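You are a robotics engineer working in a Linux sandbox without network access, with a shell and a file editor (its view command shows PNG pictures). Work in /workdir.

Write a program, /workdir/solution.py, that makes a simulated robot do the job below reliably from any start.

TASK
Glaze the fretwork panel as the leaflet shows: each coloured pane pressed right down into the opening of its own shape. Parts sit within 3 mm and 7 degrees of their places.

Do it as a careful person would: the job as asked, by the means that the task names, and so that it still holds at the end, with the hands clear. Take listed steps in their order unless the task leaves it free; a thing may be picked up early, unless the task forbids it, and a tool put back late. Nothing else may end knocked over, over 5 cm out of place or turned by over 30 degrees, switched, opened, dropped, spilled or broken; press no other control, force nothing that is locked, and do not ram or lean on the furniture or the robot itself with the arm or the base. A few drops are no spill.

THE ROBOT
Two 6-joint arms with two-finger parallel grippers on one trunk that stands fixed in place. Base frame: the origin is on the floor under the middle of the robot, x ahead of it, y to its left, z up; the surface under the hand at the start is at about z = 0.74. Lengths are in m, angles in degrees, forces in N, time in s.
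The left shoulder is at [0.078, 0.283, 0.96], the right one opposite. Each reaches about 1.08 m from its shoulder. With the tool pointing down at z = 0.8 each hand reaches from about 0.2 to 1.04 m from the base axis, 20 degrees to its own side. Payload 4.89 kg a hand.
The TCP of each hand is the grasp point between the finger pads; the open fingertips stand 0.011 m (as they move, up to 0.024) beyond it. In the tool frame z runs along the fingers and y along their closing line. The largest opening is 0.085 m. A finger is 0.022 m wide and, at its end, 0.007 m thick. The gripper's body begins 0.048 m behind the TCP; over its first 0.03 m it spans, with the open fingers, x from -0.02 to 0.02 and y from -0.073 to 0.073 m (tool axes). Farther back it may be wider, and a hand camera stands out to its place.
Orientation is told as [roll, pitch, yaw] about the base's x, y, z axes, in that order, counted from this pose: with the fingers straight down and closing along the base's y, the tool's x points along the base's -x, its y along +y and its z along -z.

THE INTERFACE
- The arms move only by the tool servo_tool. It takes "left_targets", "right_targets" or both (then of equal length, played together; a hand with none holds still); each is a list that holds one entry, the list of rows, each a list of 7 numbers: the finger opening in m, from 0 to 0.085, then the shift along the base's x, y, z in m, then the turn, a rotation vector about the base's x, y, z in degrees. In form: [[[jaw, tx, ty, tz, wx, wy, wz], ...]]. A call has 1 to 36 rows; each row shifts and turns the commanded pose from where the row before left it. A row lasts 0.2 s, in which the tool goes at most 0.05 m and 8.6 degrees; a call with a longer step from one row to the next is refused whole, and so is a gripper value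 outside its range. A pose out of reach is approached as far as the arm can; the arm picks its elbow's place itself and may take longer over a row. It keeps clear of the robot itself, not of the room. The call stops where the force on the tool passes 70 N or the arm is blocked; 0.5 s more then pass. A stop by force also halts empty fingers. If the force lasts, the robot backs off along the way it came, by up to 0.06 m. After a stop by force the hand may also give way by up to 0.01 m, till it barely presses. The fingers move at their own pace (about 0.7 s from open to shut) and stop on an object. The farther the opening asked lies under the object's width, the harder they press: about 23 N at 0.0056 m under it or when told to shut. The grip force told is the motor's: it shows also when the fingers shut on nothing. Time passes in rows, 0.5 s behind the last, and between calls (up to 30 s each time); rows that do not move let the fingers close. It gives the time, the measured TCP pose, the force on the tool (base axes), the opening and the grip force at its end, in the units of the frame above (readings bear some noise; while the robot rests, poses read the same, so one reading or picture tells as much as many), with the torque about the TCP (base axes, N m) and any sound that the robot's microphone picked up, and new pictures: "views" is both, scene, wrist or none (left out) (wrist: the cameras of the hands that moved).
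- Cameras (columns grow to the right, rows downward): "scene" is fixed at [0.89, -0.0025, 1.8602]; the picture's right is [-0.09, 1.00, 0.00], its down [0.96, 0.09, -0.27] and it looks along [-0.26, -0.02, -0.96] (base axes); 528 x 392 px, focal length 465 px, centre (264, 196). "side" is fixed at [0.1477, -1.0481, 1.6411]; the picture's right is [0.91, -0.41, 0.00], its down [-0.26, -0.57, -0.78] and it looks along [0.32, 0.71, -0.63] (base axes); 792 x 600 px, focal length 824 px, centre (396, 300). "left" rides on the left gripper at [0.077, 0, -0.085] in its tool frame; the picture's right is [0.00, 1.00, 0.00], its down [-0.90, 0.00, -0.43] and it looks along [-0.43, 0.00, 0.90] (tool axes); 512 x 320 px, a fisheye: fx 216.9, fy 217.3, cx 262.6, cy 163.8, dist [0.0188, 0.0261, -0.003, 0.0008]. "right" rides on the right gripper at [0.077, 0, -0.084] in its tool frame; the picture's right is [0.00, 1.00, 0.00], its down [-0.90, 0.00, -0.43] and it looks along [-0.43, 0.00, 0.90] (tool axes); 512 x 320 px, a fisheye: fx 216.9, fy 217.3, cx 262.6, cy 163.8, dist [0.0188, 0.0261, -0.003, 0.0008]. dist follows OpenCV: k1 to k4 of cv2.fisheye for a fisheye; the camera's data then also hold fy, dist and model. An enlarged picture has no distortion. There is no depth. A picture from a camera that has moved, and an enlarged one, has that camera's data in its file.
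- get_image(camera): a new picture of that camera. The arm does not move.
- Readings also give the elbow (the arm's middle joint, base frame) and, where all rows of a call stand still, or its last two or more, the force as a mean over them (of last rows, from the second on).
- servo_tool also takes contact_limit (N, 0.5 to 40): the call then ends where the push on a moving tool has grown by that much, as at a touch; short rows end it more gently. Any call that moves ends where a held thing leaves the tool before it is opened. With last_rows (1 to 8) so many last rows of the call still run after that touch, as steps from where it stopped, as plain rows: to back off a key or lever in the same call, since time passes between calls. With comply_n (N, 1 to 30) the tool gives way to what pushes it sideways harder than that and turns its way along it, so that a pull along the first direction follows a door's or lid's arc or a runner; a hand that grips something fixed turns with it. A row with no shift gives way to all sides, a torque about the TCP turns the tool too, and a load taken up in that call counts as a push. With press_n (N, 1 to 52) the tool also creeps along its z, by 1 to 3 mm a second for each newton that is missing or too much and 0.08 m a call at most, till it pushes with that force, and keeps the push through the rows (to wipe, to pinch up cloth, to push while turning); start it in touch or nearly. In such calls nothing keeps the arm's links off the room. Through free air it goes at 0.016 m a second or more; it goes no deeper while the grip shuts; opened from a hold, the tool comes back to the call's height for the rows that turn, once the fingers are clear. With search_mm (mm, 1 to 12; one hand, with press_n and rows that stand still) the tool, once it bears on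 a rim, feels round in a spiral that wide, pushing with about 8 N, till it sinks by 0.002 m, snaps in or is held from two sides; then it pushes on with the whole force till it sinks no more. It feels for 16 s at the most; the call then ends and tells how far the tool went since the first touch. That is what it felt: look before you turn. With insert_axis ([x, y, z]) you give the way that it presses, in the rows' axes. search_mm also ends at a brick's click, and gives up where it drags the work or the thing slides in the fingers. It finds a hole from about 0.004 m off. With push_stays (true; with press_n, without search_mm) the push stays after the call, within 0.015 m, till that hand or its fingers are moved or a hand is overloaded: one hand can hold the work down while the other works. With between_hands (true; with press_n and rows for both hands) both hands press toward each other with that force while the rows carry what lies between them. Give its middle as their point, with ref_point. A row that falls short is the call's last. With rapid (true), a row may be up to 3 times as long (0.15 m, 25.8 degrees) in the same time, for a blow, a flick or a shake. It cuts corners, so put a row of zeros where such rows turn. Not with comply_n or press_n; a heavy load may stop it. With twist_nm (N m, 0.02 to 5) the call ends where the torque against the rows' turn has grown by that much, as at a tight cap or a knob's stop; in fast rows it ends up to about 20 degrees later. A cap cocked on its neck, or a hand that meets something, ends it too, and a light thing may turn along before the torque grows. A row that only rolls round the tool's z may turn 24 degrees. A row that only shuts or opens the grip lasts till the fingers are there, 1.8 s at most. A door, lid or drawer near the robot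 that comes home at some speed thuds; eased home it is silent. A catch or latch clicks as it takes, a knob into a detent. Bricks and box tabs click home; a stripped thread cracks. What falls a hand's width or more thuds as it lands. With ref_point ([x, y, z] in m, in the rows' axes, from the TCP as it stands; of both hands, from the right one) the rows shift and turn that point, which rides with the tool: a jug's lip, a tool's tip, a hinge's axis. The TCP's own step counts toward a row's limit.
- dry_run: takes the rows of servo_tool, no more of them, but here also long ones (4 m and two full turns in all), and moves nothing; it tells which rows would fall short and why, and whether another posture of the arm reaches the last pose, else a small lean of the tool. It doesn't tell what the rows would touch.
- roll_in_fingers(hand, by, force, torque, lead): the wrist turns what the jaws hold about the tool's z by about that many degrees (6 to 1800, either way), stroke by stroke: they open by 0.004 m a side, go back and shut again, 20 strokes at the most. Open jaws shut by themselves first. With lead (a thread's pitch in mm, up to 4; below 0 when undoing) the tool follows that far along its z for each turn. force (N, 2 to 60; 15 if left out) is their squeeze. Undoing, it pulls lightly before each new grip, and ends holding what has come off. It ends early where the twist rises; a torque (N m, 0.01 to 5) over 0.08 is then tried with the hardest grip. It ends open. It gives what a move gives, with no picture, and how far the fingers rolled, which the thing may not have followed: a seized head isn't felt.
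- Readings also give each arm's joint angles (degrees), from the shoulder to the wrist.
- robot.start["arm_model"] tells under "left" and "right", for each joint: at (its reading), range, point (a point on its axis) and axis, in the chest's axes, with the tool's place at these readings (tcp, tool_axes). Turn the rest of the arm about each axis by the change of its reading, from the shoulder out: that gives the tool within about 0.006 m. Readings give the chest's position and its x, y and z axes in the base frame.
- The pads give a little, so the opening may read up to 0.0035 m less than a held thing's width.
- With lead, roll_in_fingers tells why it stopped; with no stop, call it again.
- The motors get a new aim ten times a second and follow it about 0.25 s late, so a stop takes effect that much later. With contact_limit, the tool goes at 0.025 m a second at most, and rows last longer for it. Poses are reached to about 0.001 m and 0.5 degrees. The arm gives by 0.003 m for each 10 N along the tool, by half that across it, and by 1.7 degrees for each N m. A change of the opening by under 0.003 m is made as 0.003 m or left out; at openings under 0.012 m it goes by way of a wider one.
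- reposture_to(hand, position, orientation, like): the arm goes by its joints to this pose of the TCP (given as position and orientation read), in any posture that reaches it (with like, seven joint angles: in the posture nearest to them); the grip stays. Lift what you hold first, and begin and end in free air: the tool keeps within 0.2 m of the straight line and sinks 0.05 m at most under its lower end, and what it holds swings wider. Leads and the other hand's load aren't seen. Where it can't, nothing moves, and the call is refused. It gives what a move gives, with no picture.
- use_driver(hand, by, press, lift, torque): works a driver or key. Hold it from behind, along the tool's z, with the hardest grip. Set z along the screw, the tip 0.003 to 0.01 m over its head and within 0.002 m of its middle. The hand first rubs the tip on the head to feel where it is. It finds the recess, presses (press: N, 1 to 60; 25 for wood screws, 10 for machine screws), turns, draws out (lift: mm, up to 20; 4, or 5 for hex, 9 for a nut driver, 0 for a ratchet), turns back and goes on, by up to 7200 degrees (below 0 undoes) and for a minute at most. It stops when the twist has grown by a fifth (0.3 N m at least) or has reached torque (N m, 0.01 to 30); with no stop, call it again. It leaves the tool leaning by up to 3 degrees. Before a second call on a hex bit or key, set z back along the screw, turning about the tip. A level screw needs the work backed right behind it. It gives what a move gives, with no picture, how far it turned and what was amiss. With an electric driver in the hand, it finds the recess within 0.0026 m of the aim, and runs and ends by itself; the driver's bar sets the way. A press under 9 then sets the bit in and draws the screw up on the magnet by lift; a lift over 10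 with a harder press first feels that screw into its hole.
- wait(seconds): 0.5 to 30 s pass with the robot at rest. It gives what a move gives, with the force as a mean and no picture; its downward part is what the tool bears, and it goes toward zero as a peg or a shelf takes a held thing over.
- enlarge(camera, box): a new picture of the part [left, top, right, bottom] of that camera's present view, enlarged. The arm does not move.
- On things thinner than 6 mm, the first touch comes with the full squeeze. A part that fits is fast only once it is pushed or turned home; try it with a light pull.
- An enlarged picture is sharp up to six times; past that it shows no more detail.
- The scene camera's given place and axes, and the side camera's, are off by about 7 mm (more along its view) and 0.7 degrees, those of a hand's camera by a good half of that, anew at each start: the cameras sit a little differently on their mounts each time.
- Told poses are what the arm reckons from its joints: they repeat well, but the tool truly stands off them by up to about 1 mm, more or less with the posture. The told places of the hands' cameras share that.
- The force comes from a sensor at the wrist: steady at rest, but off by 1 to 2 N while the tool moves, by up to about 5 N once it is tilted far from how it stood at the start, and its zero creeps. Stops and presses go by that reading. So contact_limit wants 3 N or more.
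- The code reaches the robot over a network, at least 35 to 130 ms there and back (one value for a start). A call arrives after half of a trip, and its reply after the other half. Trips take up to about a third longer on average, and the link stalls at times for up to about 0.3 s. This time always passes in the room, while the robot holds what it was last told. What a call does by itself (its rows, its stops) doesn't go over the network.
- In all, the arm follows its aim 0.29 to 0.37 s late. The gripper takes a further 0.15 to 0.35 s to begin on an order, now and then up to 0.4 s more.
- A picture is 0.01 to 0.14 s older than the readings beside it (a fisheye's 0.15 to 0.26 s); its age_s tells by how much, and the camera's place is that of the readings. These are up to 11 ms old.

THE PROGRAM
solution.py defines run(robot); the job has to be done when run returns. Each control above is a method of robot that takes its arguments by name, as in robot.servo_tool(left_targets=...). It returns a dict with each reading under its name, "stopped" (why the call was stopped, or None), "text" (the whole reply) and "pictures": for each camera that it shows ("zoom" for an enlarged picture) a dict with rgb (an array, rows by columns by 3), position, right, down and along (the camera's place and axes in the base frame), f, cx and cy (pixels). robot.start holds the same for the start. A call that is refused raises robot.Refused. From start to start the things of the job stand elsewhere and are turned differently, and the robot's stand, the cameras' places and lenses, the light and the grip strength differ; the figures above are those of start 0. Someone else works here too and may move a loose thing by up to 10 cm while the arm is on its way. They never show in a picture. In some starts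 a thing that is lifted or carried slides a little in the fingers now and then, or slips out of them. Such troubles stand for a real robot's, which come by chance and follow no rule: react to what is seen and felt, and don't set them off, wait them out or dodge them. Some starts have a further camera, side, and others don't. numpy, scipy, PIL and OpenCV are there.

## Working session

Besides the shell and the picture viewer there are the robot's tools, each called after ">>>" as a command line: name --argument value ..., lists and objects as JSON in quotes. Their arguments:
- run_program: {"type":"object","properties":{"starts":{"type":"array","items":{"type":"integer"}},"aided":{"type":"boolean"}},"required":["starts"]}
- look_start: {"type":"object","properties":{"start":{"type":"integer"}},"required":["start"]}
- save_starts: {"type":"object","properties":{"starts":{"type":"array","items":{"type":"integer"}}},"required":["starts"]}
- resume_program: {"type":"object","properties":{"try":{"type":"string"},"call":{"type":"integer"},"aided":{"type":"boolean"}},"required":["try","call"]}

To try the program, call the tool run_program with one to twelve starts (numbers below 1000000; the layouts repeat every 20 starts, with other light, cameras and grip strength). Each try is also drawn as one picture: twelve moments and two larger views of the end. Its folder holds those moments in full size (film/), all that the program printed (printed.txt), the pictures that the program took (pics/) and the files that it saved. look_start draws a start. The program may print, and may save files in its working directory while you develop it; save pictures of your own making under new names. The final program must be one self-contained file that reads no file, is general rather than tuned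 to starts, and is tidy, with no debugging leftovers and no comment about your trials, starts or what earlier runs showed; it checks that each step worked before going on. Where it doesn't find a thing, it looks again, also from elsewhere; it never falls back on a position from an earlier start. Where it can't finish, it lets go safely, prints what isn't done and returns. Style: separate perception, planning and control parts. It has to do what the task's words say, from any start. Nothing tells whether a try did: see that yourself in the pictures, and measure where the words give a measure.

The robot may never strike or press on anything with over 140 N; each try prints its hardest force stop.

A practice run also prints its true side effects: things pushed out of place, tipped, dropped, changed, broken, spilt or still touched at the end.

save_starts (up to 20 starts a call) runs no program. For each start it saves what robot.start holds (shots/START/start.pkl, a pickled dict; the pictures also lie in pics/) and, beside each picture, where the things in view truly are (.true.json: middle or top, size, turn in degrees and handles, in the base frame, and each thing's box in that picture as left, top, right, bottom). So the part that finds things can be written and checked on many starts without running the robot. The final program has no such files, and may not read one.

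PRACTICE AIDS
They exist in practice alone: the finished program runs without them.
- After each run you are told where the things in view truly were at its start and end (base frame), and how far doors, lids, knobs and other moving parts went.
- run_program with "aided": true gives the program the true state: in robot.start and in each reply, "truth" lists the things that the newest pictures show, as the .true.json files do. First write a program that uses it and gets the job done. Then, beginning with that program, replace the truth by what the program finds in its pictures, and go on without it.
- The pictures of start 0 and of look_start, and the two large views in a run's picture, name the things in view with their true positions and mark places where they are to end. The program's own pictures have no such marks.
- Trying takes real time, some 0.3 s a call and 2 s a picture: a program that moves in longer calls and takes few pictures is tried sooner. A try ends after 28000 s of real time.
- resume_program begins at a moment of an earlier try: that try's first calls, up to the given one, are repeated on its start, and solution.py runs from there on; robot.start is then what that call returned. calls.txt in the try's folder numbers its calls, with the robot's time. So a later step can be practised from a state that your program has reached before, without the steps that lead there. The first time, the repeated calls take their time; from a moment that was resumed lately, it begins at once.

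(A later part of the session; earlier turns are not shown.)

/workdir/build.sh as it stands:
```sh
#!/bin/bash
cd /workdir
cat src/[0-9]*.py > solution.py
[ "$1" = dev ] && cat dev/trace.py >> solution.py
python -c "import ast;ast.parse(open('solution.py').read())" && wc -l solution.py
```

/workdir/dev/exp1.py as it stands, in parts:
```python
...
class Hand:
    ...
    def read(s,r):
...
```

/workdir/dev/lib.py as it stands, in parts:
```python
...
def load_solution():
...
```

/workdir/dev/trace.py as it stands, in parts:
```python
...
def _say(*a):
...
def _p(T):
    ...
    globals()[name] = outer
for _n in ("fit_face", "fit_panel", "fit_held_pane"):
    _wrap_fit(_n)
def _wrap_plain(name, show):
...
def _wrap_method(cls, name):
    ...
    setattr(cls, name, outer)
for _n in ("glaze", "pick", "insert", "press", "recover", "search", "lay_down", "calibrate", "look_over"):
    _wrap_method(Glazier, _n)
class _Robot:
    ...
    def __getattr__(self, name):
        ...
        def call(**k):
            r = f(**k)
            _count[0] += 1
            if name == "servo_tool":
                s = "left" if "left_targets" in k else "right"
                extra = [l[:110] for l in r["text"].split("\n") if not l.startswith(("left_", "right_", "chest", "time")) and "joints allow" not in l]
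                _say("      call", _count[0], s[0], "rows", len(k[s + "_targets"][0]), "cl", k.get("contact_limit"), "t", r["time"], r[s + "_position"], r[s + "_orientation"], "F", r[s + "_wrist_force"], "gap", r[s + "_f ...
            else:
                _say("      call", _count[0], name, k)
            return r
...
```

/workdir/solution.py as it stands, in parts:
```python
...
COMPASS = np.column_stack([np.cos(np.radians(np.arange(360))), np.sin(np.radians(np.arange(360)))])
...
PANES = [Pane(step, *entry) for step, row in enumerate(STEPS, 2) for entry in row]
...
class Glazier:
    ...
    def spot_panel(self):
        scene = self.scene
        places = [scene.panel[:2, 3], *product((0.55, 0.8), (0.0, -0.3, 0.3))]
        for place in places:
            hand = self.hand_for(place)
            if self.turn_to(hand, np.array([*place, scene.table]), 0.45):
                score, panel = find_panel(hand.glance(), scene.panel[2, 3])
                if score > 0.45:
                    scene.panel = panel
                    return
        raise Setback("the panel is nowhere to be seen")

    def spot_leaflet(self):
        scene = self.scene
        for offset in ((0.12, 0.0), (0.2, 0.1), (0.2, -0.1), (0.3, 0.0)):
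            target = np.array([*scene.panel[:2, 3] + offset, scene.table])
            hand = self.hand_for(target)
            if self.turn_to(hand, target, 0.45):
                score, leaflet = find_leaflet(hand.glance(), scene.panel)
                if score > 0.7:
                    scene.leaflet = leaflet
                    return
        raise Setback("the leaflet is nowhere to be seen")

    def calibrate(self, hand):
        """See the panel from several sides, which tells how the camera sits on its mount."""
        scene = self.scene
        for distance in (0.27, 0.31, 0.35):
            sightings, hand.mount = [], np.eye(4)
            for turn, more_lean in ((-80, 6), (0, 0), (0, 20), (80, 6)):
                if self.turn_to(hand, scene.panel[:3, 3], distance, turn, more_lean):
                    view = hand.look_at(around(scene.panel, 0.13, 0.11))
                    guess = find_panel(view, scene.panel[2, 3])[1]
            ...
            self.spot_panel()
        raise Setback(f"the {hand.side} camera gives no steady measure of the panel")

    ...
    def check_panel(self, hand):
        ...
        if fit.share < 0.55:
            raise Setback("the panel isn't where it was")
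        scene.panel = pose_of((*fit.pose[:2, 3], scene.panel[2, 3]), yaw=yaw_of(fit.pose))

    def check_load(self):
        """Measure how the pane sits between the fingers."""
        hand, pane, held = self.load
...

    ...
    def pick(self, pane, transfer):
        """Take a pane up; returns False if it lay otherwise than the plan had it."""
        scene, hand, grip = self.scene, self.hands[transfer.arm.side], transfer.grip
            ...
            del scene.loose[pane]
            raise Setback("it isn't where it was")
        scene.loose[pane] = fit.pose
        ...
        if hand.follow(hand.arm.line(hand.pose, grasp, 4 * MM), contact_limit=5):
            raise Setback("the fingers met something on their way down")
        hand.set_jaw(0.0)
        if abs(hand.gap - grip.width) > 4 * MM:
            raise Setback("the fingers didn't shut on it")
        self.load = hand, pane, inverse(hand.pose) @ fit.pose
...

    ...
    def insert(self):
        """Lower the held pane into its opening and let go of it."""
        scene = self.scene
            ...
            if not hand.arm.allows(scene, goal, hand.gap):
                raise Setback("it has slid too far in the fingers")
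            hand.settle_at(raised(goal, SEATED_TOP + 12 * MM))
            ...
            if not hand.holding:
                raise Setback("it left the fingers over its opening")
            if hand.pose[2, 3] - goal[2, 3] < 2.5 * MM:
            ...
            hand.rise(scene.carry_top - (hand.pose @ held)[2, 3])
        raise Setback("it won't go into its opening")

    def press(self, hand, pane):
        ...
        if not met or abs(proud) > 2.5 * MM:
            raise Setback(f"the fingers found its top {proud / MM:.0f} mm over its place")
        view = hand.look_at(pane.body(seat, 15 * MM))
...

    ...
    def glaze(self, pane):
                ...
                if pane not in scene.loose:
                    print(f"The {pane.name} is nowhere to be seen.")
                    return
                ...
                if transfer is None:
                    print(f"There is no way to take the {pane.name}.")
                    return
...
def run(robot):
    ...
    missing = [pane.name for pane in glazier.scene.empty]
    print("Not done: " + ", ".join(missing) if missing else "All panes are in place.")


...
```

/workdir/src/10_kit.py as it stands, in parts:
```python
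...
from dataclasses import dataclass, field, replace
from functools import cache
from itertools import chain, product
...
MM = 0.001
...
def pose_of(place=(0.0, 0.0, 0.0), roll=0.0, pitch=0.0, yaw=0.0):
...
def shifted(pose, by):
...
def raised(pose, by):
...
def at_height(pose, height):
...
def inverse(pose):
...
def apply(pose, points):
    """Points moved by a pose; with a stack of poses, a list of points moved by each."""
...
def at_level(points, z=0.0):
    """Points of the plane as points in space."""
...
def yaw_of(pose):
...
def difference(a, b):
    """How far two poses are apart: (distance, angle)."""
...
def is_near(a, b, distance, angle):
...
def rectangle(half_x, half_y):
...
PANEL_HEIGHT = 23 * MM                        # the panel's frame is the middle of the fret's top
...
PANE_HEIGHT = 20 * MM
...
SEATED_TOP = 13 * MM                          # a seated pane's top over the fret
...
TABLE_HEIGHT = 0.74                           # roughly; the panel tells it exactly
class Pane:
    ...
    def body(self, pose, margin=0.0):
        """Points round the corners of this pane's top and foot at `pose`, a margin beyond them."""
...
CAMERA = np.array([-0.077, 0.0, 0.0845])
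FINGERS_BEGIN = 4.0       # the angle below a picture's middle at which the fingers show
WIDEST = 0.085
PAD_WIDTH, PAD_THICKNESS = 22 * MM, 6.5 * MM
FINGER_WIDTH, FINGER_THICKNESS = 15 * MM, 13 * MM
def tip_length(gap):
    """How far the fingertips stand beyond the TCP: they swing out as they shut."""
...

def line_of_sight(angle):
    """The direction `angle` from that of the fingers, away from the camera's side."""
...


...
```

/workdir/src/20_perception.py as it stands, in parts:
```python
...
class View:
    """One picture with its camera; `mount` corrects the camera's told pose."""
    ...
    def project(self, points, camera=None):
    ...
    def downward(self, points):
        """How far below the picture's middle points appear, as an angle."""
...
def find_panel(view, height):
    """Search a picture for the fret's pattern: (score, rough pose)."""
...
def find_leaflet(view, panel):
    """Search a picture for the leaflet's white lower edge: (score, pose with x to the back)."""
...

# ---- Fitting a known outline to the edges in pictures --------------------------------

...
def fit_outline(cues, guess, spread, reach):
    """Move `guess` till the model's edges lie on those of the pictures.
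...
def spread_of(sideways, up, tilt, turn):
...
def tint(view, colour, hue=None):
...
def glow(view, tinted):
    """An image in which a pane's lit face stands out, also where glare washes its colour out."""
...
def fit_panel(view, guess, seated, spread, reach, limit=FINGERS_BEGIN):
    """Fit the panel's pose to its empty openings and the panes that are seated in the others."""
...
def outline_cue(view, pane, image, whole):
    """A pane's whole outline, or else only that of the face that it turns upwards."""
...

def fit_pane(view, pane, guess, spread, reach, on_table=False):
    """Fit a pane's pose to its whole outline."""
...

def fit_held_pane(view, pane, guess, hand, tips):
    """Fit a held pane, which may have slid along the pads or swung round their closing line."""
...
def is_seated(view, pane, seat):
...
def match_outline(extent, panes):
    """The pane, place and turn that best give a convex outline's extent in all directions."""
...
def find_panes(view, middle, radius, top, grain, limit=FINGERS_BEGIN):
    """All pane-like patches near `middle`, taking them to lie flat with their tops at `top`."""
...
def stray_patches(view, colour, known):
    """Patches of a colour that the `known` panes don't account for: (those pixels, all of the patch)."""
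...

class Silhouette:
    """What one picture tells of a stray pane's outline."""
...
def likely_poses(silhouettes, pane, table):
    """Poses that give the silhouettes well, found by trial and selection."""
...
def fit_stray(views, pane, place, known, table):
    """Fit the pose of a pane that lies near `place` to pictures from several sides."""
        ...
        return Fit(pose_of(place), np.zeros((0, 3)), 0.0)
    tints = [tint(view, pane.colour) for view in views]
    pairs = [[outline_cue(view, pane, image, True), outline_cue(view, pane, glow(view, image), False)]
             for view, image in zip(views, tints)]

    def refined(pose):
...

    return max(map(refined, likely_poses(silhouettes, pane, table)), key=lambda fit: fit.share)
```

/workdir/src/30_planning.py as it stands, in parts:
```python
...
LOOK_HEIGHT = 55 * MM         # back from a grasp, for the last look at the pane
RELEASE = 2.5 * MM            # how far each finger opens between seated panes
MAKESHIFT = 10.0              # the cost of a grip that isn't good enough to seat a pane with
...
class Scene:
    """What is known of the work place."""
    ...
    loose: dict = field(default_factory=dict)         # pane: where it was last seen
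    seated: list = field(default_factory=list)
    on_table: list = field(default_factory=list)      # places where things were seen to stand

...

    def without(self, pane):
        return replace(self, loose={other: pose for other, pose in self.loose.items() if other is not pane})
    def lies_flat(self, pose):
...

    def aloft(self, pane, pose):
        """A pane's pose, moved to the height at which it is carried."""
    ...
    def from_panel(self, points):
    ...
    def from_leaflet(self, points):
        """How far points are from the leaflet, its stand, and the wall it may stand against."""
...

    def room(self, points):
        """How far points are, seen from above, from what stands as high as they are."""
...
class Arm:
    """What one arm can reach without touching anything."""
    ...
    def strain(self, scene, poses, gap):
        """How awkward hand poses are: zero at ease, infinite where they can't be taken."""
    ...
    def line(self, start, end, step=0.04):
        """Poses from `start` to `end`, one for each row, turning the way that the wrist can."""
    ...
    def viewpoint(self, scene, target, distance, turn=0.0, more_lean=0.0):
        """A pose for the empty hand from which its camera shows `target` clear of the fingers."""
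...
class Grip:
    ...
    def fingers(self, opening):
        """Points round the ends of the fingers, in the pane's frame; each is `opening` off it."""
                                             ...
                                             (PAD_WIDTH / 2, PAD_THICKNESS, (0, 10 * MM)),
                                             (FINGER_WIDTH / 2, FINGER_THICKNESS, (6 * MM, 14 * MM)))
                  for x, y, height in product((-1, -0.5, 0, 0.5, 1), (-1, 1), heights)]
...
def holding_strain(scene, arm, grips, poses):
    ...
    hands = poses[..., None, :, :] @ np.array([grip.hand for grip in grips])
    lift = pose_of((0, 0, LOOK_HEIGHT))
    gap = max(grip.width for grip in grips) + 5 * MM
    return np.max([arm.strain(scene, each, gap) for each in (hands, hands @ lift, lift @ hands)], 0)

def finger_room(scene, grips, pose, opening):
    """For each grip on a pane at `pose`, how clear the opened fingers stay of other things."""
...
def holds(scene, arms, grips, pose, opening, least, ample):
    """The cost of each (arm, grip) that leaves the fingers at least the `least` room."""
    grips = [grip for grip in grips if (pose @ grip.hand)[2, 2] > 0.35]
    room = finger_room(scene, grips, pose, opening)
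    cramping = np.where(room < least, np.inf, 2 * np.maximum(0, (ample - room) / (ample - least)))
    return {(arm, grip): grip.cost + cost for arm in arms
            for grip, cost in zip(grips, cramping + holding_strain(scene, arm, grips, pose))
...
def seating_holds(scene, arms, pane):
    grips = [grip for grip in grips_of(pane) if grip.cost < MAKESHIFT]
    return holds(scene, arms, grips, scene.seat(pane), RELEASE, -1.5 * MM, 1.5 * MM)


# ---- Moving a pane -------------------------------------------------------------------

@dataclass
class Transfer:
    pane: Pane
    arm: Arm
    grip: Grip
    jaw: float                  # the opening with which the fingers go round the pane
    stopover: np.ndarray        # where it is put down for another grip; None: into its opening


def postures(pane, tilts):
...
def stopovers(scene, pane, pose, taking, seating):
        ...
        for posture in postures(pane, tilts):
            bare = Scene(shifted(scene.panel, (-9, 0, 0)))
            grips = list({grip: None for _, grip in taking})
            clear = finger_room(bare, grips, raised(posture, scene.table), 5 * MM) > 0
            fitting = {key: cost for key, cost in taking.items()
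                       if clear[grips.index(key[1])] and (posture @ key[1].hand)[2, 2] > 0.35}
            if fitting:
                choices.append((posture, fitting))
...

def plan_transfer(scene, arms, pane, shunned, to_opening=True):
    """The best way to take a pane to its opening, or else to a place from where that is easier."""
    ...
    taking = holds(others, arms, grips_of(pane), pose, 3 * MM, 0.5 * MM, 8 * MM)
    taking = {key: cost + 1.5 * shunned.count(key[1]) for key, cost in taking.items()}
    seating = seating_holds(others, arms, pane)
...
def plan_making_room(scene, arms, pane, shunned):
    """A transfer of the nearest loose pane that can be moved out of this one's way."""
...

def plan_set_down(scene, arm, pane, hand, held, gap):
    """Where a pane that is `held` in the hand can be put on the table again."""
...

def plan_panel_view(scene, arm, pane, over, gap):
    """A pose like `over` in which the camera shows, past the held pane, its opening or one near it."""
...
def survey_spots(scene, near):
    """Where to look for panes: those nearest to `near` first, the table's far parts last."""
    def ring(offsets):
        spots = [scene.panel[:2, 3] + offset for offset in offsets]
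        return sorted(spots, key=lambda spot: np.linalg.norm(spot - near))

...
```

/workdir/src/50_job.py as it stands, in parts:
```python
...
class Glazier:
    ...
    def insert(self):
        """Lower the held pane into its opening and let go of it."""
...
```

```bash
cd /workdir; cat > dev/t.py <<'EOF'
import sys; sys.path.insert(0,'dev')
from lib import *
S=load_solution(); globals().update(vars(S))
for k,p in enumerate(PANES):
    ext=p.extent[(-np.arange(360))%360]
    m=match_outline(ext,[p]); m2=match_outline(ext,[q for q in PANES if q.colour==p.colour])
    rest=ext-p.extent[(np.arange(360)-m[3])%360]-COMPASS@m[2]
    print(k,'self %.2f max %.2f'%(m[0]*1000,rest.max()*1000),'any %.2f'%(m2[0]*1000),PANES.index(m2[1]))
EOF
python dev/t.py; grep -h "find_panes" runs/0{09,10}*/trace.txt | grep -o "([0-9]*, [0-9.]*, [-0-9.]*, [-0-9.]*)" | awk -F, '{print $2}' | sort -n | awk '{a[NR]=$1} END{print NR, a[1], a[int(NR/2)], a[int(NR*0.9)], a[int(NR*0.97)], a[NR]}'
```

```text
0 self 3.08 max 8.66 any 2.86 15
1 self 2.31 max 4.52 any 1.80 7
2 self 1.89 max 4.85 any 1.89 2
3 self 1.19 max 2.92 any 1.19 3
4 self 0.40 max 1.24 any 0.40 4
5 self 1.84 max 5.28 any 1.84 5
6 self 1.46 max 3.97 any 1.46 6
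7 self 2.60 max 7.36 any 1.80 1
8 self 3.23 max 7.90 any 2.46 7
9 self 1.37 max 3.58 any 1.37 9
10 self 1.21 max 3.38 any 1.21 10
11 self 2.21 max 5.77 any 2.21 11
12 self 0.50 max 1.53 any 0.50 12
13 self 3.10 max 7.86 any 3.10 13
14 self 2.35 max 4.94 any 2.35 14
15 self 1.50 max 2.83 any 1.50 15
777 0.24 1.29 9.88 11.34 69.39
```

```bash
cd /workdir; python - <<'EOF'
import re
p='src/30_planning.py'; s=open(p).read()

s=s.replace('''            bare = Scene(shifted(scene.panel, (-9, 0, 0)))
            grips = list({grip: None for _, grip in taking})
            clear = finger_room(bare, grips, raised(posture, scene.table), 5 * MM) > 0
            fitting = {key: cost for key, cost in taking.items()
                       if clear[grips.index(key[1])] and (posture @ key[1].hand)[2, 2] > 0.35}
''','''            # Where the fingers meet the table first, the pane is let go just over it.
            lowest = {grip: apply(posture, grip.fingers(5 * MM))[:, 2].min() for _, grip in taking}
            fitting = {(arm, grip): cost + MAKESHIFT * (lowest[grip] < 2 * MM)
                       for (arm, grip), cost in taking.items()
                       if lowest[grip] > -5 * MM and (posture @ grip.hand)[2, 2] > 0.35}
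''')
s=s.replace('''(FINGER_WIDTH / 2, FINGER_THICKNESS, (6 * MM, 14 * MM)))''','''(FINGER_WIDTH / 2, FINGER_THICKNESS, (6 * MM, 16 * MM, 28 * MM)))''')
s=s.replace('''def plan_transfer(scene, arms, pane, shunned, to_opening=True):''','''def plan_transfer(scene, arms, pane, failed, to_opening=True):''')
s=s.replace('''cost + 1.5 * shunned.count(key[1]) for''','''cost + 1.5 * max(0, failed.count(key[1]) - 1) for''')
s=s.replace("shunned","failed")
i=s.index("def plan_set_down"); j=s.index("def plan_panel_view")
s=s[:i]+s[j:]
s=s.replace('''    return holds(scene, arms, grips, scene.seat(pane), RELEASE, -1.5 * MM, 1.5 * MM)
''','''    return holds(scene, arms, grips, scene.seat(pane), RELEASE, -1.5 * MM, 1.5 * MM)


def can_seat(scene, arm, pane, grip):
    """Whether a pane can still be set in with the grip that the hand turns out to have on it."""
    return bool(holds(scene, [arm], [grip], raised(scene.seat(pane), 2.5 * MM), RELEASE, -4 * MM, 0.0))


def plan_touch(scene, arms, pane):
    """An arm, and a pose over a pane's opening from which its fingers can go down on it."""
    options = seating_holds(scene, arms, pane)
    arm, grip = min(options, key=options.get)
    return arm, raised(scene.seat(pane) @ grip.hand, LOOK_HEIGHT)
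''')
s=s.replace('''    def aloft(self''','''    def flat(self, pose):
        return pose_of((*pose[:2, 3], self.lying_top), yaw=yaw_of(pose))

    def aloft(self''')
s=s.replace('''    def room(self, points):''','''    def in_sight(self, place, eye):
        """Whether what is seen at a place isn't just a picture on the leaflet."""
        return self.from_leaflet(np.linspace(place, eye, 30)).min() > 0

    def room(self, points):''')
s=s.replace('''    seated: list = field(default_factory=list)
''','''    lost: dict = field(default_factory=dict)          # pane: the place round which to seek it
    seated: list = field(default_factory=list)
''')
s=s.replace("np.linalg.norm(spot - near))","np.linalg.norm(spot - near[:2]))")
open(p,'w').write(s)

p='src/20_perception.py'; s=open(p).read()
s=s.replace('''def fit_held_pane(''','''def fit_lying_pane(view, pane, guess, flat):
    """Fit a loose pane from close by; one that doesn't lie flat is known better from all round."""
    if flat:
        return fit_pane(view, pane, guess, spread_of(4 * MM, 0.3 * MM, 0.1, 4), 6 * MM, on_table=True)
    return fit_outline(pane_cues(view, pane), guess, spread_of(1.5 * MM, 1.5 * MM, 1, 1), 4 * MM)


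def fit_held_pane(''')
s=s.replace('''def fit_pane(view''','''def pane_cues(view, pane):
    image = tint(view, pane.colour)
    return [outline_cue(view, pane, image, True), outline_cue(view, pane, glow(view, image), False)]


def fit_pane(view''')
s=s.replace('''    tints = [tint(view, pane.colour) for view in views]
    pairs = [[outline_cue(view, pane, image, True), outline_cue(view, pane, glow(view, image), False)]
             for view, image in zip(views, tints)]
''','''    pairs = [pane_cues(view, pane) for view in views]
''')
s=s.replace('''class Silhouette:''','''def stray_places(view, colour, known, height):
    """Where the stray patches of a colour lie, if at that height; the largest first."""
    finds = []
    for patch, _ in stray_patches(view, colour, known):
        sight = view.sight(patch.mean(0))
        distance = (height - view.place[2]) / sight[2]
        finds.append((len(patch) * (distance / view.focal[0]) ** 2, view.place + distance * sight))
    return [place for area, place in sorted(finds, key=lambda find: -find[0]) if area > 60 * MM ** 2]


class Silhouette:''')
s=s.replace('''    return max(map(refined, likely_poses(silhouettes, pane, table)), key=lambda fit: fit.share)''','''    fits = map(refined, likely_poses(silhouettes, pane, table))
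    return max(fits, key=lambda fit: fit.share + 0.025 * fit.pose[2, 2])    # in doubt, face up''')
open(p,'w').write(s)
EOF
cat > src/40_control.py <<'EOF'
# ======================================================================================
# Control
# ======================================================================================

class Setback(Exception):
    """A step didn't work out."""


class Hand:
    """Moves one hand, and keeps its latest readings."""

    def __init__(self, robot, side):
        self.robot, self.side = robot, side
        self.arm = Arm(robot.start, side)
        self.mount = np.eye(4)
        self.jaw = WIDEST
        self.note(robot.start)
        self.lens = View(robot.start["pictures"][side])
        self.camera_in_hand = inverse(self.pose) @ self.lens.told

    def note(self, reply):
        self.pose = pose_of(reply[f"{self.side}_position"], *reply[f"{self.side}_orientation"])
        self.gap = reply[f"{self.side}_finger_gap"]

    def call(self, control, **arguments):
        try:
            return control(**arguments)
        except self.robot.Refused as refusal:
            raise Setback(f"the robot refused a call ({refusal})") from None

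    @property
    def holding(self):
        return self.jaw == 0.0 and self.gap > 8 * MM

    def follow(self, poses, rest=1, **options):
        """Go through poses, one in each row, and rest for some rows; returns why it stopped early."""
        stages = [self.pose, *poses]
        stages += stages[-1:] * rest
        rows = []
        for before, after in zip(stages, stages[1:]):
            turn = Rotation.from_matrix(after[:3, :3] @ before[:3, :3].T).as_rotvec(degrees=True)
            rows.append([float(value) for value in (self.jaw, *(after - before)[:3, 3], *turn)])
        for first in range(0, len(rows), 36):
            targets = {f"{self.side}_targets": [rows[first:first + 36]]}
            reply = self.call(self.robot.servo_tool, **targets, **options)
            self.note(reply)
            if reply["stopped"]:
                return reply["stopped"]
        return None

    def travel(self, poses, rest=2):
        stopped = self.follow(poses, rest)
        if stopped:
            raise Setback(stopped)
        if not is_near(self.pose, poses[-1], 8 * MM, 4):
            raise Setback(f"the {self.side} hand didn't get where it was sent")

    def move(self, pose, rest=1):
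        self.travel(self.arm.line(self.pose, pose, 0.015), rest)

    def rise(self, by, rest=1):
        self.move(raised(self.pose, by), rest)

    def settle_at(self, pose):
        """Go a short way, and take out what is left of the error."""
        self.move(pose, rest=2)
        for _ in range(3):
            if np.abs(pose - self.pose)[:2, 3].max() < 0.7 * MM and difference(self.pose, pose)[1] < 0.7:
                break
            self.move(pose)

    def feel_to(self, pose, force, step=2 * MM):
        """Go straight to a pose, unless something pushes back; returns whether it did."""
        return self.follow(self.arm.line(self.pose, pose, step), contact_limit=force) is not None

    def set_jaw(self, opening):
        self.jaw = min(WIDEST, opening)
        self.follow([], rest=5)

    def touch(self, place, force):
        """Push down on a place with the shut fingers; returns how far over it they were stopped."""
        self.set_jaw(0.0)
        tips = at_level(rectangle(PAD_WIDTH / 2 - 2 * MM, PAD_THICKNESS), -tip_length(0.0))
        tips = apply(self.pose, tips)
        lowest = tips[tips[:, 2] < tips[:, 2].min() + 1.5 * MM].mean(0)
        touching = shifted(self.pose, place - lowest)
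        self.move(raised(touching, 10 * MM))
        met = self.feel_to(raised(touching, -28 * MM), force)
        over = self.pose[2, 3] - touching[2, 3]
        self.move(raised(touching, 20 * MM), rest=0)
        self.jaw = WIDEST
        self.rise(25 * MM, rest=4)
        if not met:
            raise Setback("the fingers met nothing firm to push on")
        return over

    def glance(self):
        """The camera's whole picture."""
        reply = self.call(self.robot.get_image, camera=self.side)
        return View(reply["pictures"][self.side], self.mount)

    def look_at(self, points):
        """An enlarged picture that takes in the points."""
        pixels = self.lens.project(points, self.pose @ self.camera_in_hand)
        size = np.array(self.lens.rgb.shape[1::-1])
        first, last = np.maximum(self.lens.centre - 175, 0), np.minimum(self.lens.centre + 175, size)
        low = np.clip(pixels.min(0), first, last - 40)
        high = np.clip(pixels.max(0), low + 40, last)
        box = [int(value) for value in (*low, *high)]
        reply = self.call(self.robot.enlarge, camera=self.side, box=box)
        return View(reply["pictures"]["zoom"], self.mount)


@dataclass
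class Load:
    """A pane between the fingers."""
    hand: Hand
    pane: Pane
    held: np.ndarray        # its pose in the hand's frame
    origin: np.ndarray      # where it lay

    @property
    def pose(self):
        return self.hand.pose @ self.held

    def hand_pose(self, pose):
        """The hand's pose with which the pane has this one."""
        return pose @ inverse(self.held)


class Crew:
    """Both hands: it moves them about the scene, one at a time."""

    def __init__(self, robot, scene):
        self.hands = {side: Hand(robot, side) for side in ("right", "left")}
        self.arms = [hand.arm for hand in self.hands.values()]
        self.scene = scene

    def nearest(self, place):
        return self.hands["left" if place[1] > 0 else "right"]

    def go(self, hand, pose, rest=2):
        route = hand.arm.route(self.scene, hand.pose, pose, hand.gap if hand.holding else hand.jaw)
        if route is None:
            raise Setback(f"there is no clear way for the {hand.side} hand")
        for other in self.hands.values():
            if other is not hand:
                self.park(other)
        hand.travel(route, rest)

    def park(self, hand):
        if difference(hand.pose, hand.arm.rest)[0] > 0.02:
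            route = hand.arm.route(self.scene, hand.pose, hand.arm.rest, hand.jaw)
            hand.travel(route or hand.arm.line(hand.pose, hand.arm.rest), rest=0)

    def turn_to(self, hand, target, distance, turn=0.0, more_lean=0.0):
        """Bring an empty hand's camera to bear on a place; returns whether it could."""
        pose = hand.arm.viewpoint(self.scene, target, distance, turn, more_lean)
        if pose is None or hand.arm.route(self.scene, hand.pose, pose, WIDEST) is None:
            return False
        hand.jaw = WIDEST
        self.go(hand, pose, rest=3)
        return True


EOF
cat > src/50_job.py <<'EOF'
# ======================================================================================
# The job: keeping track of things
# ======================================================================================

def around(pose, half_x, half_y=None):
    return apply(pose, at_level(rectangle(half_x, half_y or half_x)))


class Surveyor:
    """Looks about with the hands' cameras, and keeps the scene up to date."""

    def __init__(self, crew):
        self.crew, self.scene = crew, crew.scene

    def get_bearings(self):
        self.spot_panel()
        self.spot_leaflet()
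        for hand in self.crew.hands.values():
            self.calibrate(hand)
        self.spot_leaflet()
        self.feel_panel_height()
        for _ in self.survey(self.scene.panel[:3, 3] + (0.07, 0.36, 0.0)):
            if len(self.scene.loose) == len(PANES):
                break
        return True

    def spot_panel(self):
        scene = self.scene
        for place in [scene.panel[:2, 3], *product((0.55, 0.8), (0.0, -0.3, 0.3))]:
            hand = self.crew.nearest(place)
            if self.crew.turn_to(hand, np.array([*place, scene.table]), 0.45):
                score, panel = find_panel(hand.glance(), scene.panel[2, 3])
                if score > 0.45:
                    scene.panel = panel
                    return
        raise Setback("the panel is nowhere to be seen")

    def spot_leaflet(self):
        scene = self.scene
        for offset in ((0.12, 0.0), (0.2, 0.1), (0.2, -0.1), (0.3, 0.0)):
            target = np.array([*scene.panel[:2, 3] + offset, scene.table])
            hand = self.crew.nearest(target)
            if self.crew.turn_to(hand, target, 0.45):
                score, leaflet = find_leaflet(hand.glance(), scene.panel)
                if score > 0.7:
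                    scene.leaflet = leaflet
                    return
        raise Setback("the leaflet is nowhere to be seen")

    def calibrate(self, hand):
        """See the panel from several sides, which tells how the camera sits on its mount."""
        scene = self.scene
        for distance in (0.27, 0.31, 0.35):
            sightings, hand.mount = [], np.eye(4)
            for turn, more_lean in ((-80, 6), (0, 0), (0, 20), (80, 6)):
                if self.crew.turn_to(hand, scene.panel[:3, 3], distance, turn, more_lean):
                    view = hand.look_at(around(scene.panel, 0.13, 0.11))
                    guess = find_panel(view, scene.panel[2, 3])[1]
                    fit = fit_panel(view, guess, [], spread_of(0.01, 0.01, 2, 3), 6 * MM)
                    if fit.share > 0.6:
                        sightings.append((view, fit))
            if len(sightings) >= 3:
                mount, panel, error = calibrate(sightings)
                if error < 0.6:
                    hand.mount, scene.panel = mount, pose_of(panel[:3, 3], yaw=yaw_of(panel))
                    return
            self.spot_panel()
        raise Setback(f"the {hand.side} camera gives no steady measure of the panel")

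    def feel_panel_height(self):
        """A light touch on the floor of a wide opening tells the height better than the cameras."""
        scene, pane = self.scene, PANES[-1]
        arm, over = plan_touch(scene, self.crew.arms, pane)
        hand = self.crew.hands[arm.side]
        self.crew.go(hand, over)
        error = hand.touch(raised(scene.seat(pane), -PANE_HEIGHT)[:3, 3], force=12)
        if abs(error) > 4 * MM:
            raise Setback("the panel doesn't lie as high as it looks")
        scene.panel = raised(scene.panel, error)

    def refit_panel(self, view, limit=FINGERS_BEGIN):
        """Measure the panel anew in a picture; returns whether it is still about where it was."""
        scene = self.scene
        spread = spread_of(4 * MM, 0.5 * MM, 0.05, 1)
        fit = fit_panel(view, scene.panel, scene.seated, spread, 6 * MM, limit)
        if fit.share > 0.55:
            scene.panel = pose_of((*fit.pose[:2, 3], scene.panel[2, 3]), yaw=yaw_of(fit.pose))
        return fit.share > 0.55

    def view_panel(self, turn=0.0, more_lean=0.0):
        """A picture of the whole panel, which is measured anew in it."""
        scene = self.scene
        for distance in (0.27, 0.3, 0.33):
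            hand = self.crew.nearest(scene.panel[:3, 3])
            if self.crew.turn_to(hand, scene.panel[:3, 3], distance, turn, more_lean):
                view = hand.look_at(around(scene.panel, 0.15, 0.12))
                if self.refit_panel(view):
                    return view
            self.spot_panel()
        raise Setback("the panel can't be made out")

    def check_panel(self, load):
        """Measure the panel anew from close by, past the pane that the hand holds."""
        scene, hand, pane = self.scene, load.hand, load.pane
        over = load.hand_pose(scene.aloft(pane, scene.seat(pane)))
        self.crew.go(hand, plan_panel_view(scene, hand.arm, pane, over, hand.gap), rest=3)
        ahead = apply(hand.pose, CAMERA + 0.15 * line_of_sight(5.0))
        view = hand.look_at(around(pose_of(ahead, yaw=yaw_of(hand.pose)), 0.05, 0.075))
        hidden = view.downward(pane.body(load.pose, 2 * MM)).min()
        if not self.refit_panel(view, min(FINGERS_BEGIN, hidden)):
            raise Setback("the panel isn't where it was")

    def check_load(self, load):
        """Measure how the pane sits between the fingers."""
        hand = load.hand
        view = hand.look_at(load.pane.body(load.pose, 12 * MM))
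        fit = fit_held_pane(view, load.pane, load.pose, hand.pose, tip_length(hand.gap))
        if fit.share < 0.55:
            raise Setback("it can't be made out between the fingers")
        load.held = inverse(hand.pose) @ fit.pose

    def survey(self, near, first=()):
        """Look over the table, then again from another side, noting the panes; yields each picture."""
        for turn, more_lean in ((0, 0), (50, 18)):
            for spot in [*first, *survey_spots(self.scene, near)]:
                hand = self.crew.nearest(spot)
                if self.crew.turn_to(hand, spot, 0.42, turn, more_lean):
                    view = hand.look_at(around(pose_of(spot, yaw=yaw_of(hand.pose)), 0.17, 0.26))
                    self.note_panes(view, spot)
                    yield view

    def note_panes(self, view, spot):
        scene = self.scene
        for blob in find_panes(view, spot, 0.33, scene.lying_top, 1 * MM):
            place = blob.pose[:3, 3]
            elsewhere = difference(blob.pose, scene.loose.get(blob.pane, blob.pose))[0] > 0.01
            if (blob.whole and blob.misfit < (0.8 if elsewhere else 1.1) * MM
                    and blob.pane not in scene.seated and scene.from_panel(place) > 10 * MM
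                    and scene.in_sight(place, view.place)):
                scene.loose[blob.pane] = blob.pose
                scene.on_table.append(place[:2])

    def examine(self, pane, place):
        """See a pane near a place from all round: its pose, or None if it isn't there."""
        scene, hand = self.scene, self.crew.nearest(place)
        target = np.array([*place[:2], scene.table + 0.03])
        views = [hand.look_at(around(pose_of(target), 0.08))
                 for turn, more_lean in ((0, 0), (-80, 24), (0, 30), (80, 24))
                 if self.crew.turn_to(hand, target, 0.26, turn, more_lean)]
        fit = fit_stray(views, pane, target, scene.known, scene.table)
        if fit.share < 0.5:
            return None
        return scene.flat(fit.pose) if scene.lies_flat(fit.pose) else fit.pose

    def locate(self, pane, near, may_have_fallen):
        """Seek a pane that isn't where it was: its pose, or None."""
        scene = self.scene
        if is_seated(self.view_panel(), pane, scene.seat(pane)):
            return scene.seat(pane)
        first = [np.array([*place[:2], scene.lying_top]) for place in (near, scene.panel[:3, 3])]
        for view in self.survey(near, first):
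            flat = scene.loose.pop(pane, None)
            if flat is not None:
                pose = self.examine(pane, flat[:3, 3]) if may_have_fallen else None
                return flat if pose is None else pose
            places = stray_places(view, pane.colour, scene.known, scene.table + 0.03)
            for place in [place for place in places if scene.in_sight(place, view.place)][:3]:
                pose = self.examine(pane, place)
                if pose is not None:
                    return pose
        return None

    def inspect(self):
        """See which panes lie in their openings; any in doubt are seen from other sides too."""
        scene, doubtful = self.scene, list(self.scene.seated)
        for turn, more_lean in ((0, 0), (70, 10), (-70, 10)):
            if doubtful:
                view = self.view_panel(turn, more_lean)
                doubtful = [pane for pane in doubtful if not is_seated(view, pane, scene.seat(pane))]
        scene.seated = [pane for pane in scene.seated if pane not in doubtful]
        return True


# ======================================================================================
# The job: glazing
# ======================================================================================

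class Glazier:
    def __init__(self, robot):
        finds = [find_panel(View(picture), TABLE_HEIGHT + PANEL_HEIGHT)
                 for picture in robot.start["pictures"].values()]
        self.scene = Scene(max(finds, key=lambda find: find[0])[1])
        self.crew = Crew(robot, self.scene)
        self.surveyor = Surveyor(self.crew)
        self.load = None
        self.upset = False          # a setback has left the hands where they shouldn't stay
        self.lifted = set()         # panes that have been off the table
        self.pressed_again = set()
        self.failed_grips = []

    # ---- Handling a pane -------------------------------------------------------------

    def pick(self, transfer):
        """Take a pane up; returns False if it lay otherwise than the plan had it."""
        scene, pane, grip = self.scene, transfer.pane, transfer.grip
        hand, expected = self.crew.hands[transfer.arm.side], scene.loose[pane]
        hand.jaw = WIDEST
        self.crew.go(hand, backed(expected @ grip.hand, LOOK_HEIGHT), rest=3)
        flat = scene.lies_flat(expected)
        fit = fit_lying_pane(hand.look_at(pane.body(expected, 15 * MM)), pane, expected, flat)
        if fit.share > 0.6 and not is_near(fit.pose, expected, 4 * MM, 5):
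            scene.loose[pane] = fit.pose
            return False
        scene.lose(pane, expected)
        if fit.share <= 0.6 and flat:
            raise Setback("it isn't where it was")
        pose = fit.pose if fit.share > 0.6 else expected
        hand.jaw = transfer.jaw
        hand.move(backed(pose @ grip.hand, 0.03), rest=2)
        if hand.feel_to(pose @ grip.hand, force=5, step=4 * MM):
            raise Setback("the fingers met something on their way")
        hand.set_jaw(0.0)
        if abs(hand.gap - grip.width) > 4 * MM:
            raise Setback("the fingers didn't shut on it")
        self.load = Load(hand, pane, inverse(hand.pose) @ pose, pose)
        self.lifted.add(pane)
        self.lift()
        return True

    def lift(self):
        load = self.load
        load.hand.move(load.hand_pose(self.scene.aloft(load.pane, load.pose)))

    def let_go(self, opening):
        """Open the fingers; till it has been seen or felt, the pane counts as lost."""
        load, self.load = self.load, None
        self.scene.lose(load.pane, load.pose)
        load.hand.set_jaw(load.hand.gap + 2 * opening)

    def lay_down(self, goal):
        scene, load, hand = self.scene, self.load, self.load.hand
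        self.crew.go(hand, load.hand_pose(scene.aloft(load.pane, goal)))
        if not hand.feel_to(raised(load.hand_pose(goal), -15 * MM), force=5, step=3 * MM):
            raise Setback("it came to rest on nothing")
        pose = load.pose
        self.let_go(5 * MM)
        hand.move(backed(hand.pose, LOOK_HEIGHT))
        if scene.lies_flat(load.origin) and scene.lies_flat(pose):
            scene.find(load.pane, scene.flat(pose))

    def insert(self):
        """Lower the held pane into its opening and let go of it."""
        scene, load, hand, pane = self.scene, self.load, self.load.hand, self.load.pane
        for nudge in ((0, 0), (0, 0), (2, 0), (-2, 0), (0, 2), (0, -2)):
            self.surveyor.check_panel(load)
            seat = shifted(scene.seat(pane), (*np.array(nudge) * MM, 0))
            self.crew.go(hand, load.hand_pose(scene.aloft(pane, seat)), rest=3)
            self.surveyor.check_load(load)
            if not can_seat(scene, hand.arm, pane, Grip(inverse(load.held), hand.gap, 0.0)):
                raise Setback("it has slid too far in the fingers")
            goal = load.hand_pose(seat)
            hand.settle_at(raised(goal, SEATED_TOP + 12 * MM))
            hand.feel_to(raised(goal, -8 * MM), force=10)
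            if not hand.holding:
                raise Setback("it left the fingers over its opening")
            if hand.pose[2, 3] - goal[2, 3] < 2.5 * MM:
                self.let_go(RELEASE)
                hand.rise(LOOK_HEIGHT - 10 * MM)
                return
            self.lift()
        raise Setback("it won't go into its opening")

    def press(self, hand, pane):
        """Press a pane home with the shut fingers, and feel that it is right down."""
        proud = hand.touch(self.scene.seat(pane)[:3, 3], force=32)
        if abs(proud) > 2.5 * MM:
            raise Setback(f"the fingers found its top {proud / MM:.0f} mm over its place")

    def recover(self):
        """After a setback: put back what is held, and bring the hands up clear."""
        scene = self.scene
        for hand in self.crew.hands.values():
            if self.load and self.load.hand is hand:
                hand.follow([], rest=4)
                if hand.holding:
                    self.lift()
                    self.lay_down(self.load.origin)
                else:
                    self.let_go(0.0)
            if hand.holding:
                hand.set_jaw(hand.gap + 2 * RELEASE)
            if hand.pose[2, 3] < scene.table + 0.06:
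                hand.move(backed(hand.pose, 0.03))
            if hand.pose[2, 3] < scene.table + 0.14:
                hand.move(at_height(hand.pose, scene.table + 0.15))
        self.upset = False

    # ---- The order of work -----------------------------------------------------------

    def persist(self, subject, step, goes):
        """Take a step till it says that it is done; after a setback, recover first."""
        for _ in range(goes):
            try:
                if self.upset:
                    self.recover()
                if step():
                    return True
            except Setback as setback:
                print(f"{subject}: {setback}.")
                self.upset = True
        return False

    def advance(self, pane):
        """Bring a pane nearer to its place; returns whether there is no more to be done for it."""
        scene = self.scene
        if pane not in scene.loose:
            scene.lost.setdefault(pane, scene.panel[:3, 3])
        for lost, near in list(scene.lost.items()):
            scene.find(lost, self.surveyor.locate(lost, near, lost in self.lifted))
        if pane not in scene.loose:
            print(f"The {pane.name} is nowhere to be seen.")
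            return True
        if is_near(scene.loose[pane], scene.seat(pane), 4 * MM, 8) and pane not in self.pressed_again:
            self.pressed_again.add(pane)
            arm, over = plan_touch(scene, self.crew.arms, pane)
            scene.lose(pane, scene.seat(pane))
            self.crew.go(self.crew.hands[arm.side], over)
            self.press(self.crew.hands[arm.side], pane)
            scene.set_in(pane)
            return True
        plan = scene, self.crew.arms, pane, self.failed_grips
        transfer = plan_transfer(*plan) or plan_making_room(*plan)
        if transfer is None:
            print(f"There is no way to take the {pane.name}.")
            return True
        try:
            self.carry_out(transfer)
        except Setback:
            self.failed_grips.append(transfer.grip)
            raise
        return pane in scene.seated

    def carry_out(self, transfer):
        scene, pane, hand = self.scene, transfer.pane, self.crew.hands[transfer.arm.side]
        if not self.pick(transfer):
            return
        if transfer.stopover is not None:
            self.lay_down(transfer.stopover)
            return
        self.insert()
        self.pressed_again.discard(pane)
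        self.press(hand, pane)
        if not is_seated(hand.look_at(pane.body(scene.seat(pane), 15 * MM)), pane, scene.seat(pane)):
            raise Setback("it doesn't seem to lie in its opening")
        scene.set_in(pane)

    def glaze(self):
        if not self.persist("Getting my bearings", self.surveyor.get_bearings, 3):
            return
        for _ in range(3):
            for pane in PANES:
                if pane not in self.scene.seated:
                    self.persist(f"The {pane.name}", partial(self.advance, pane), 14)
            self.persist("Inspecting the panel", self.surveyor.inspect, 3)
            if len(self.scene.seated) == len(PANES):
                return

    def withdraw(self):
        for hand in self.crew.hands.values():
            self.crew.park(hand)
        return True


def run(robot):
    glazier = Glazier(robot)
    try:
        glazier.glaze()
    finally:
        glazier.upset = glazier.upset or glazier.load is not None
        glazier.persist("Withdrawing", glazier.withdraw, 3)
    missing = [pane.name for pane in PANES if pane not in glazier.scene.seated]
    print("Not done: " + ", ".join(missing) if missing else "All panes are pressed into their openings.")
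EOF
python - <<'EOF'
p='/workdir/src/30_planning.py'; s=open(p).read()
s=s.replace('''    def without(self, pane):''','''    def lose(self, pane, last_pose):
        self.loose.pop(pane, None)
        self.lost[pane] = last_pose[:3, 3]

    def find(self, pane, pose):
        """The search for a pane has ended; without a pose, in vain."""
        self.lost.pop(pane, None)
        if pose is not None:
            self.loose[pane] = pose

    def set_in(self, pane):
        self.lost.pop(pane, None)
        self.seated.append(pane)

    def without(self, pane):''')
s=s.replace('''    lift = pose_of((0, 0, LOOK_HEIGHT))
    gap = max(grip.width for grip in grips) + 5 * MM
    return np.max([arm.strain(scene, each, gap) for each in (hands, hands @ lift, lift @ hands)], 0)''','''    stages = hands, backed(hands, LOOK_HEIGHT), pose_of((0, 0, LOOK_HEIGHT)) @ hands
    gap = max(grip.width for grip in grips) + 5 * MM
    return np.max([arm.strain(scene, stage, gap) for stage in stages], 0)''')
s=s.replace('''    grips = [grip for grip in grips if (pose @ grip.hand)[2, 2] > 0.35]
''','''    grips = [grip for grip in grips if (pose @ grip.hand)[2, 2] > 0.35]
    if not grips:
        return {}
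''')
open(p,'w').write(s)
p='/workdir/src/10_kit.py'; s=open(p).read()
s=s.replace("from functools import cache","from functools import cache, partial")
s=s.replace('''def line_of_sight(angle):''','''def backed(hand, by):
    """A hand's pose, drawn back along its fingers."""
    return hand @ pose_of((0.0, 0.0, by))


def line_of_sight(angle):''')
open(p,'w').write(s)
p='/workdir/dev/trace.py'; s=open(p).read()
s=s.replace('''for _n in ("glaze", "pick", "insert", "press", "recover", "search", "lay_down", "calibrate", "look_over"):
    _wrap_method(Glazier, _n)''','''for _n in ("advance", "pick", "insert", "press", "recover", "lay_down"):
    _wrap_method(Glazier, _n)
for _n in ("calibrate", "locate", "examine", "inspect", "view_panel", "feel_panel_height"):
    _wrap_method(Surveyor, _n)
_wrap_plain("fit_stray", lambda r: "%.2f %s" % (r.share, _p(r.pose)))
_wrap_plain("stray_places", lambda r: np.round(r, 3).tolist())
_touch = Hand.touch
def _t(self, *a, **k):
    r = _touch(self, *a, **k)
    _say("    touch", self.side, "%.1f" % (r * 1000))
    return r
Hand.touch = _t''')
s=s.replace('("fit_face", "fit_panel", "fit_held_pane")','("fit_face", "fit_panel", "fit_held_pane", "fit_lying_pane")')
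s=s.replace('''and "joints allow" not in l]''','''and "joints allow" not in l and not l.startswith("right joints")]''')
open(p,'w').write(s)
EOF
./build.sh dev; python dev/plan_test.py 2 6 11 19; python dev/odd_test.py 1 | cut -c1-200; python -m pyflakes solution.py 2>/dev/null | head
```

```text
1893 solution.py
[17, 17, 31, 17, 31, 31, 45, 24, 24, 45, 31, 38, 31, 31, 31, 38]
2 -- r l+22 r r-12 l+22 l l r r l r r r r-12 r 0.7
6 -- l+32 l-22 r>l+22 l+32 l+22 l l r r l r-12 l r r+22 r 0.8
11 -- r l+32 r l+12 l l+12 r r r l r l r r r 0.7
19 -- l+22 l+12 r+32 l+32 l+12 l l r r l r l r r r 0.8
0 L 9 180 [0.58 0.03] rS[h22>h68 t90 0.3s] rS[h58>h32 t0 0.1s] ok
0 L 9 90 [ 0.58 -0.18] rF[h40>h49 t45 0.1s] ok
1 L 4 180 [ 0.55 -0.3 ] rS[h32>h47 t102 0.2s] rS[h68>h22 t0 0.1s] ok
1 L 4 90 [ 0.55 -0.33] rF[h30>h52 t45 0.1s] ok
2 L 12 180 [0.6  0.25] lS[h12>h66 t102 0.5s] lS[h59>h32 t0 0.1s] ok
2 L 12 90 [ 0.69 -0.53] rF[h10>h46 t45 0.1s] ok
3 L 16 180 [ 0.52 -0.17] lS[h12>h66 t102 0.2s] lF[h10>h46 t45 0.1s] ok
3 L 16 90 [ 0.49 -0.14] rF[h30>h48 t45 0.1s] ok
4 L 19 180 [ 0.61 -0.12] rS[h12>h67 t102 0.5s] rS[h62>h32 t0 0.1s] ok
4 L 19 90 [0.82 0.39] lF[h8>h46 t45 0.1s] ok
5 L 0 180 [0.8  0.35] lS[h12>h66 t102 0.3s] lS[h9>h46 t45 0.1s] ok
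5 L 0 90 [0.77 0.2 ] lS[h20>h32 t45 0.1s] ok
6 L 14 180 [ 0.9  -0.33] rS[h12>h67 t102 0.5s] rS[h60>h32 t0 0.1s] ok
6 L 14 90 [0.75 0.18] lS[h60>h32 t0 0.1s] ok
7 L 14 180 [0.6  0.18] lS[h12>h66 t102 0.4s] lS[h68>h22 t0 0.1s] ok
7 L 14 90 [0.75 0.27] lS[h32>h60 t0 0.1s] ok
8 L 8 180 [0.62 0.38] lS[h12>h66 t102 0.2s] lS[h30>h60 t0 0.1s] ok
8 L 8 90 [0.56 0.38] lS[h26>h50 t45 0.1s] ok
9 L 8 180 [0.47 0.32] lS[h12>h67 t102 0.4s] lS[h68>h22 t0 0.1s] ok
9 L 8 90 [0.68 0.38] lF[h13>h46 t45 0.1s] ok
10 L 9 180 [0.82 0.27] lS[h12>h66 t102 0.3s] rS[h16>h30 t45 0.2s] ok
10 L 9 90 [0.61 0.21] lF[h10>h46 t45 0.1s] ok
11 L 6 180 [0.9  0.35] lS[h12>h66 t102 0.3s] lS[h32>h60 t0 0.1s] ok
11 L 6 90 [0.87 0.38] lF[h2>h45 t45 0.1s] ok
12 L 1 180 [0.43 0.03] rS[h12>h66 t102 0.5s] rS[h5>h45 t45 0.1s] ok
12 L 1 90 [0.4  0.15] lF[h1>h45 t45 0.1s] ok
13 L 17 180 [0.61 0.18] lS[h12>h67 t102 0.6s] lS[h35>h60 t0 0.1s] ok
13 L 17 90 [ 0.67 -0.45] rS[h32>h60 t0 0.1s] ok
14 L 4 180 [ 0.73 -0.42] rS[h12>h66 t102 0.3s] rS[h31>h60 t0 0.1s] ok
14 L 4 90 [0.7  0.42] lS[h31>h60 t0 0.1s] ok
15 L 12 180 [0.57 0.25] lS[h12>h66 t102 0.5s] lS[h31>h60 t0 0.1s] ok
15 L 12 90 [ 0.75 -0.56] rS[h68>h22 t0 0.1s] ok
```

```bash
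cd /workdir; python - <<'EOF'
p='/workdir/src/50_job.py'; s=open(p).read()
s=s.replace('''        if not hand.feel_to(raised(load.hand_pose(goal), -15 * MM), force=5, step=3 * MM):
            raise Setback("it came to rest on nothing")
''','''        hand.feel_to(raised(load.hand_pose(goal), -25 * MM), force=5, step=3 * MM)
''')
open(p,'w').write(s)
EOF
./build.sh dev
```

```text
1892 solution.py
```

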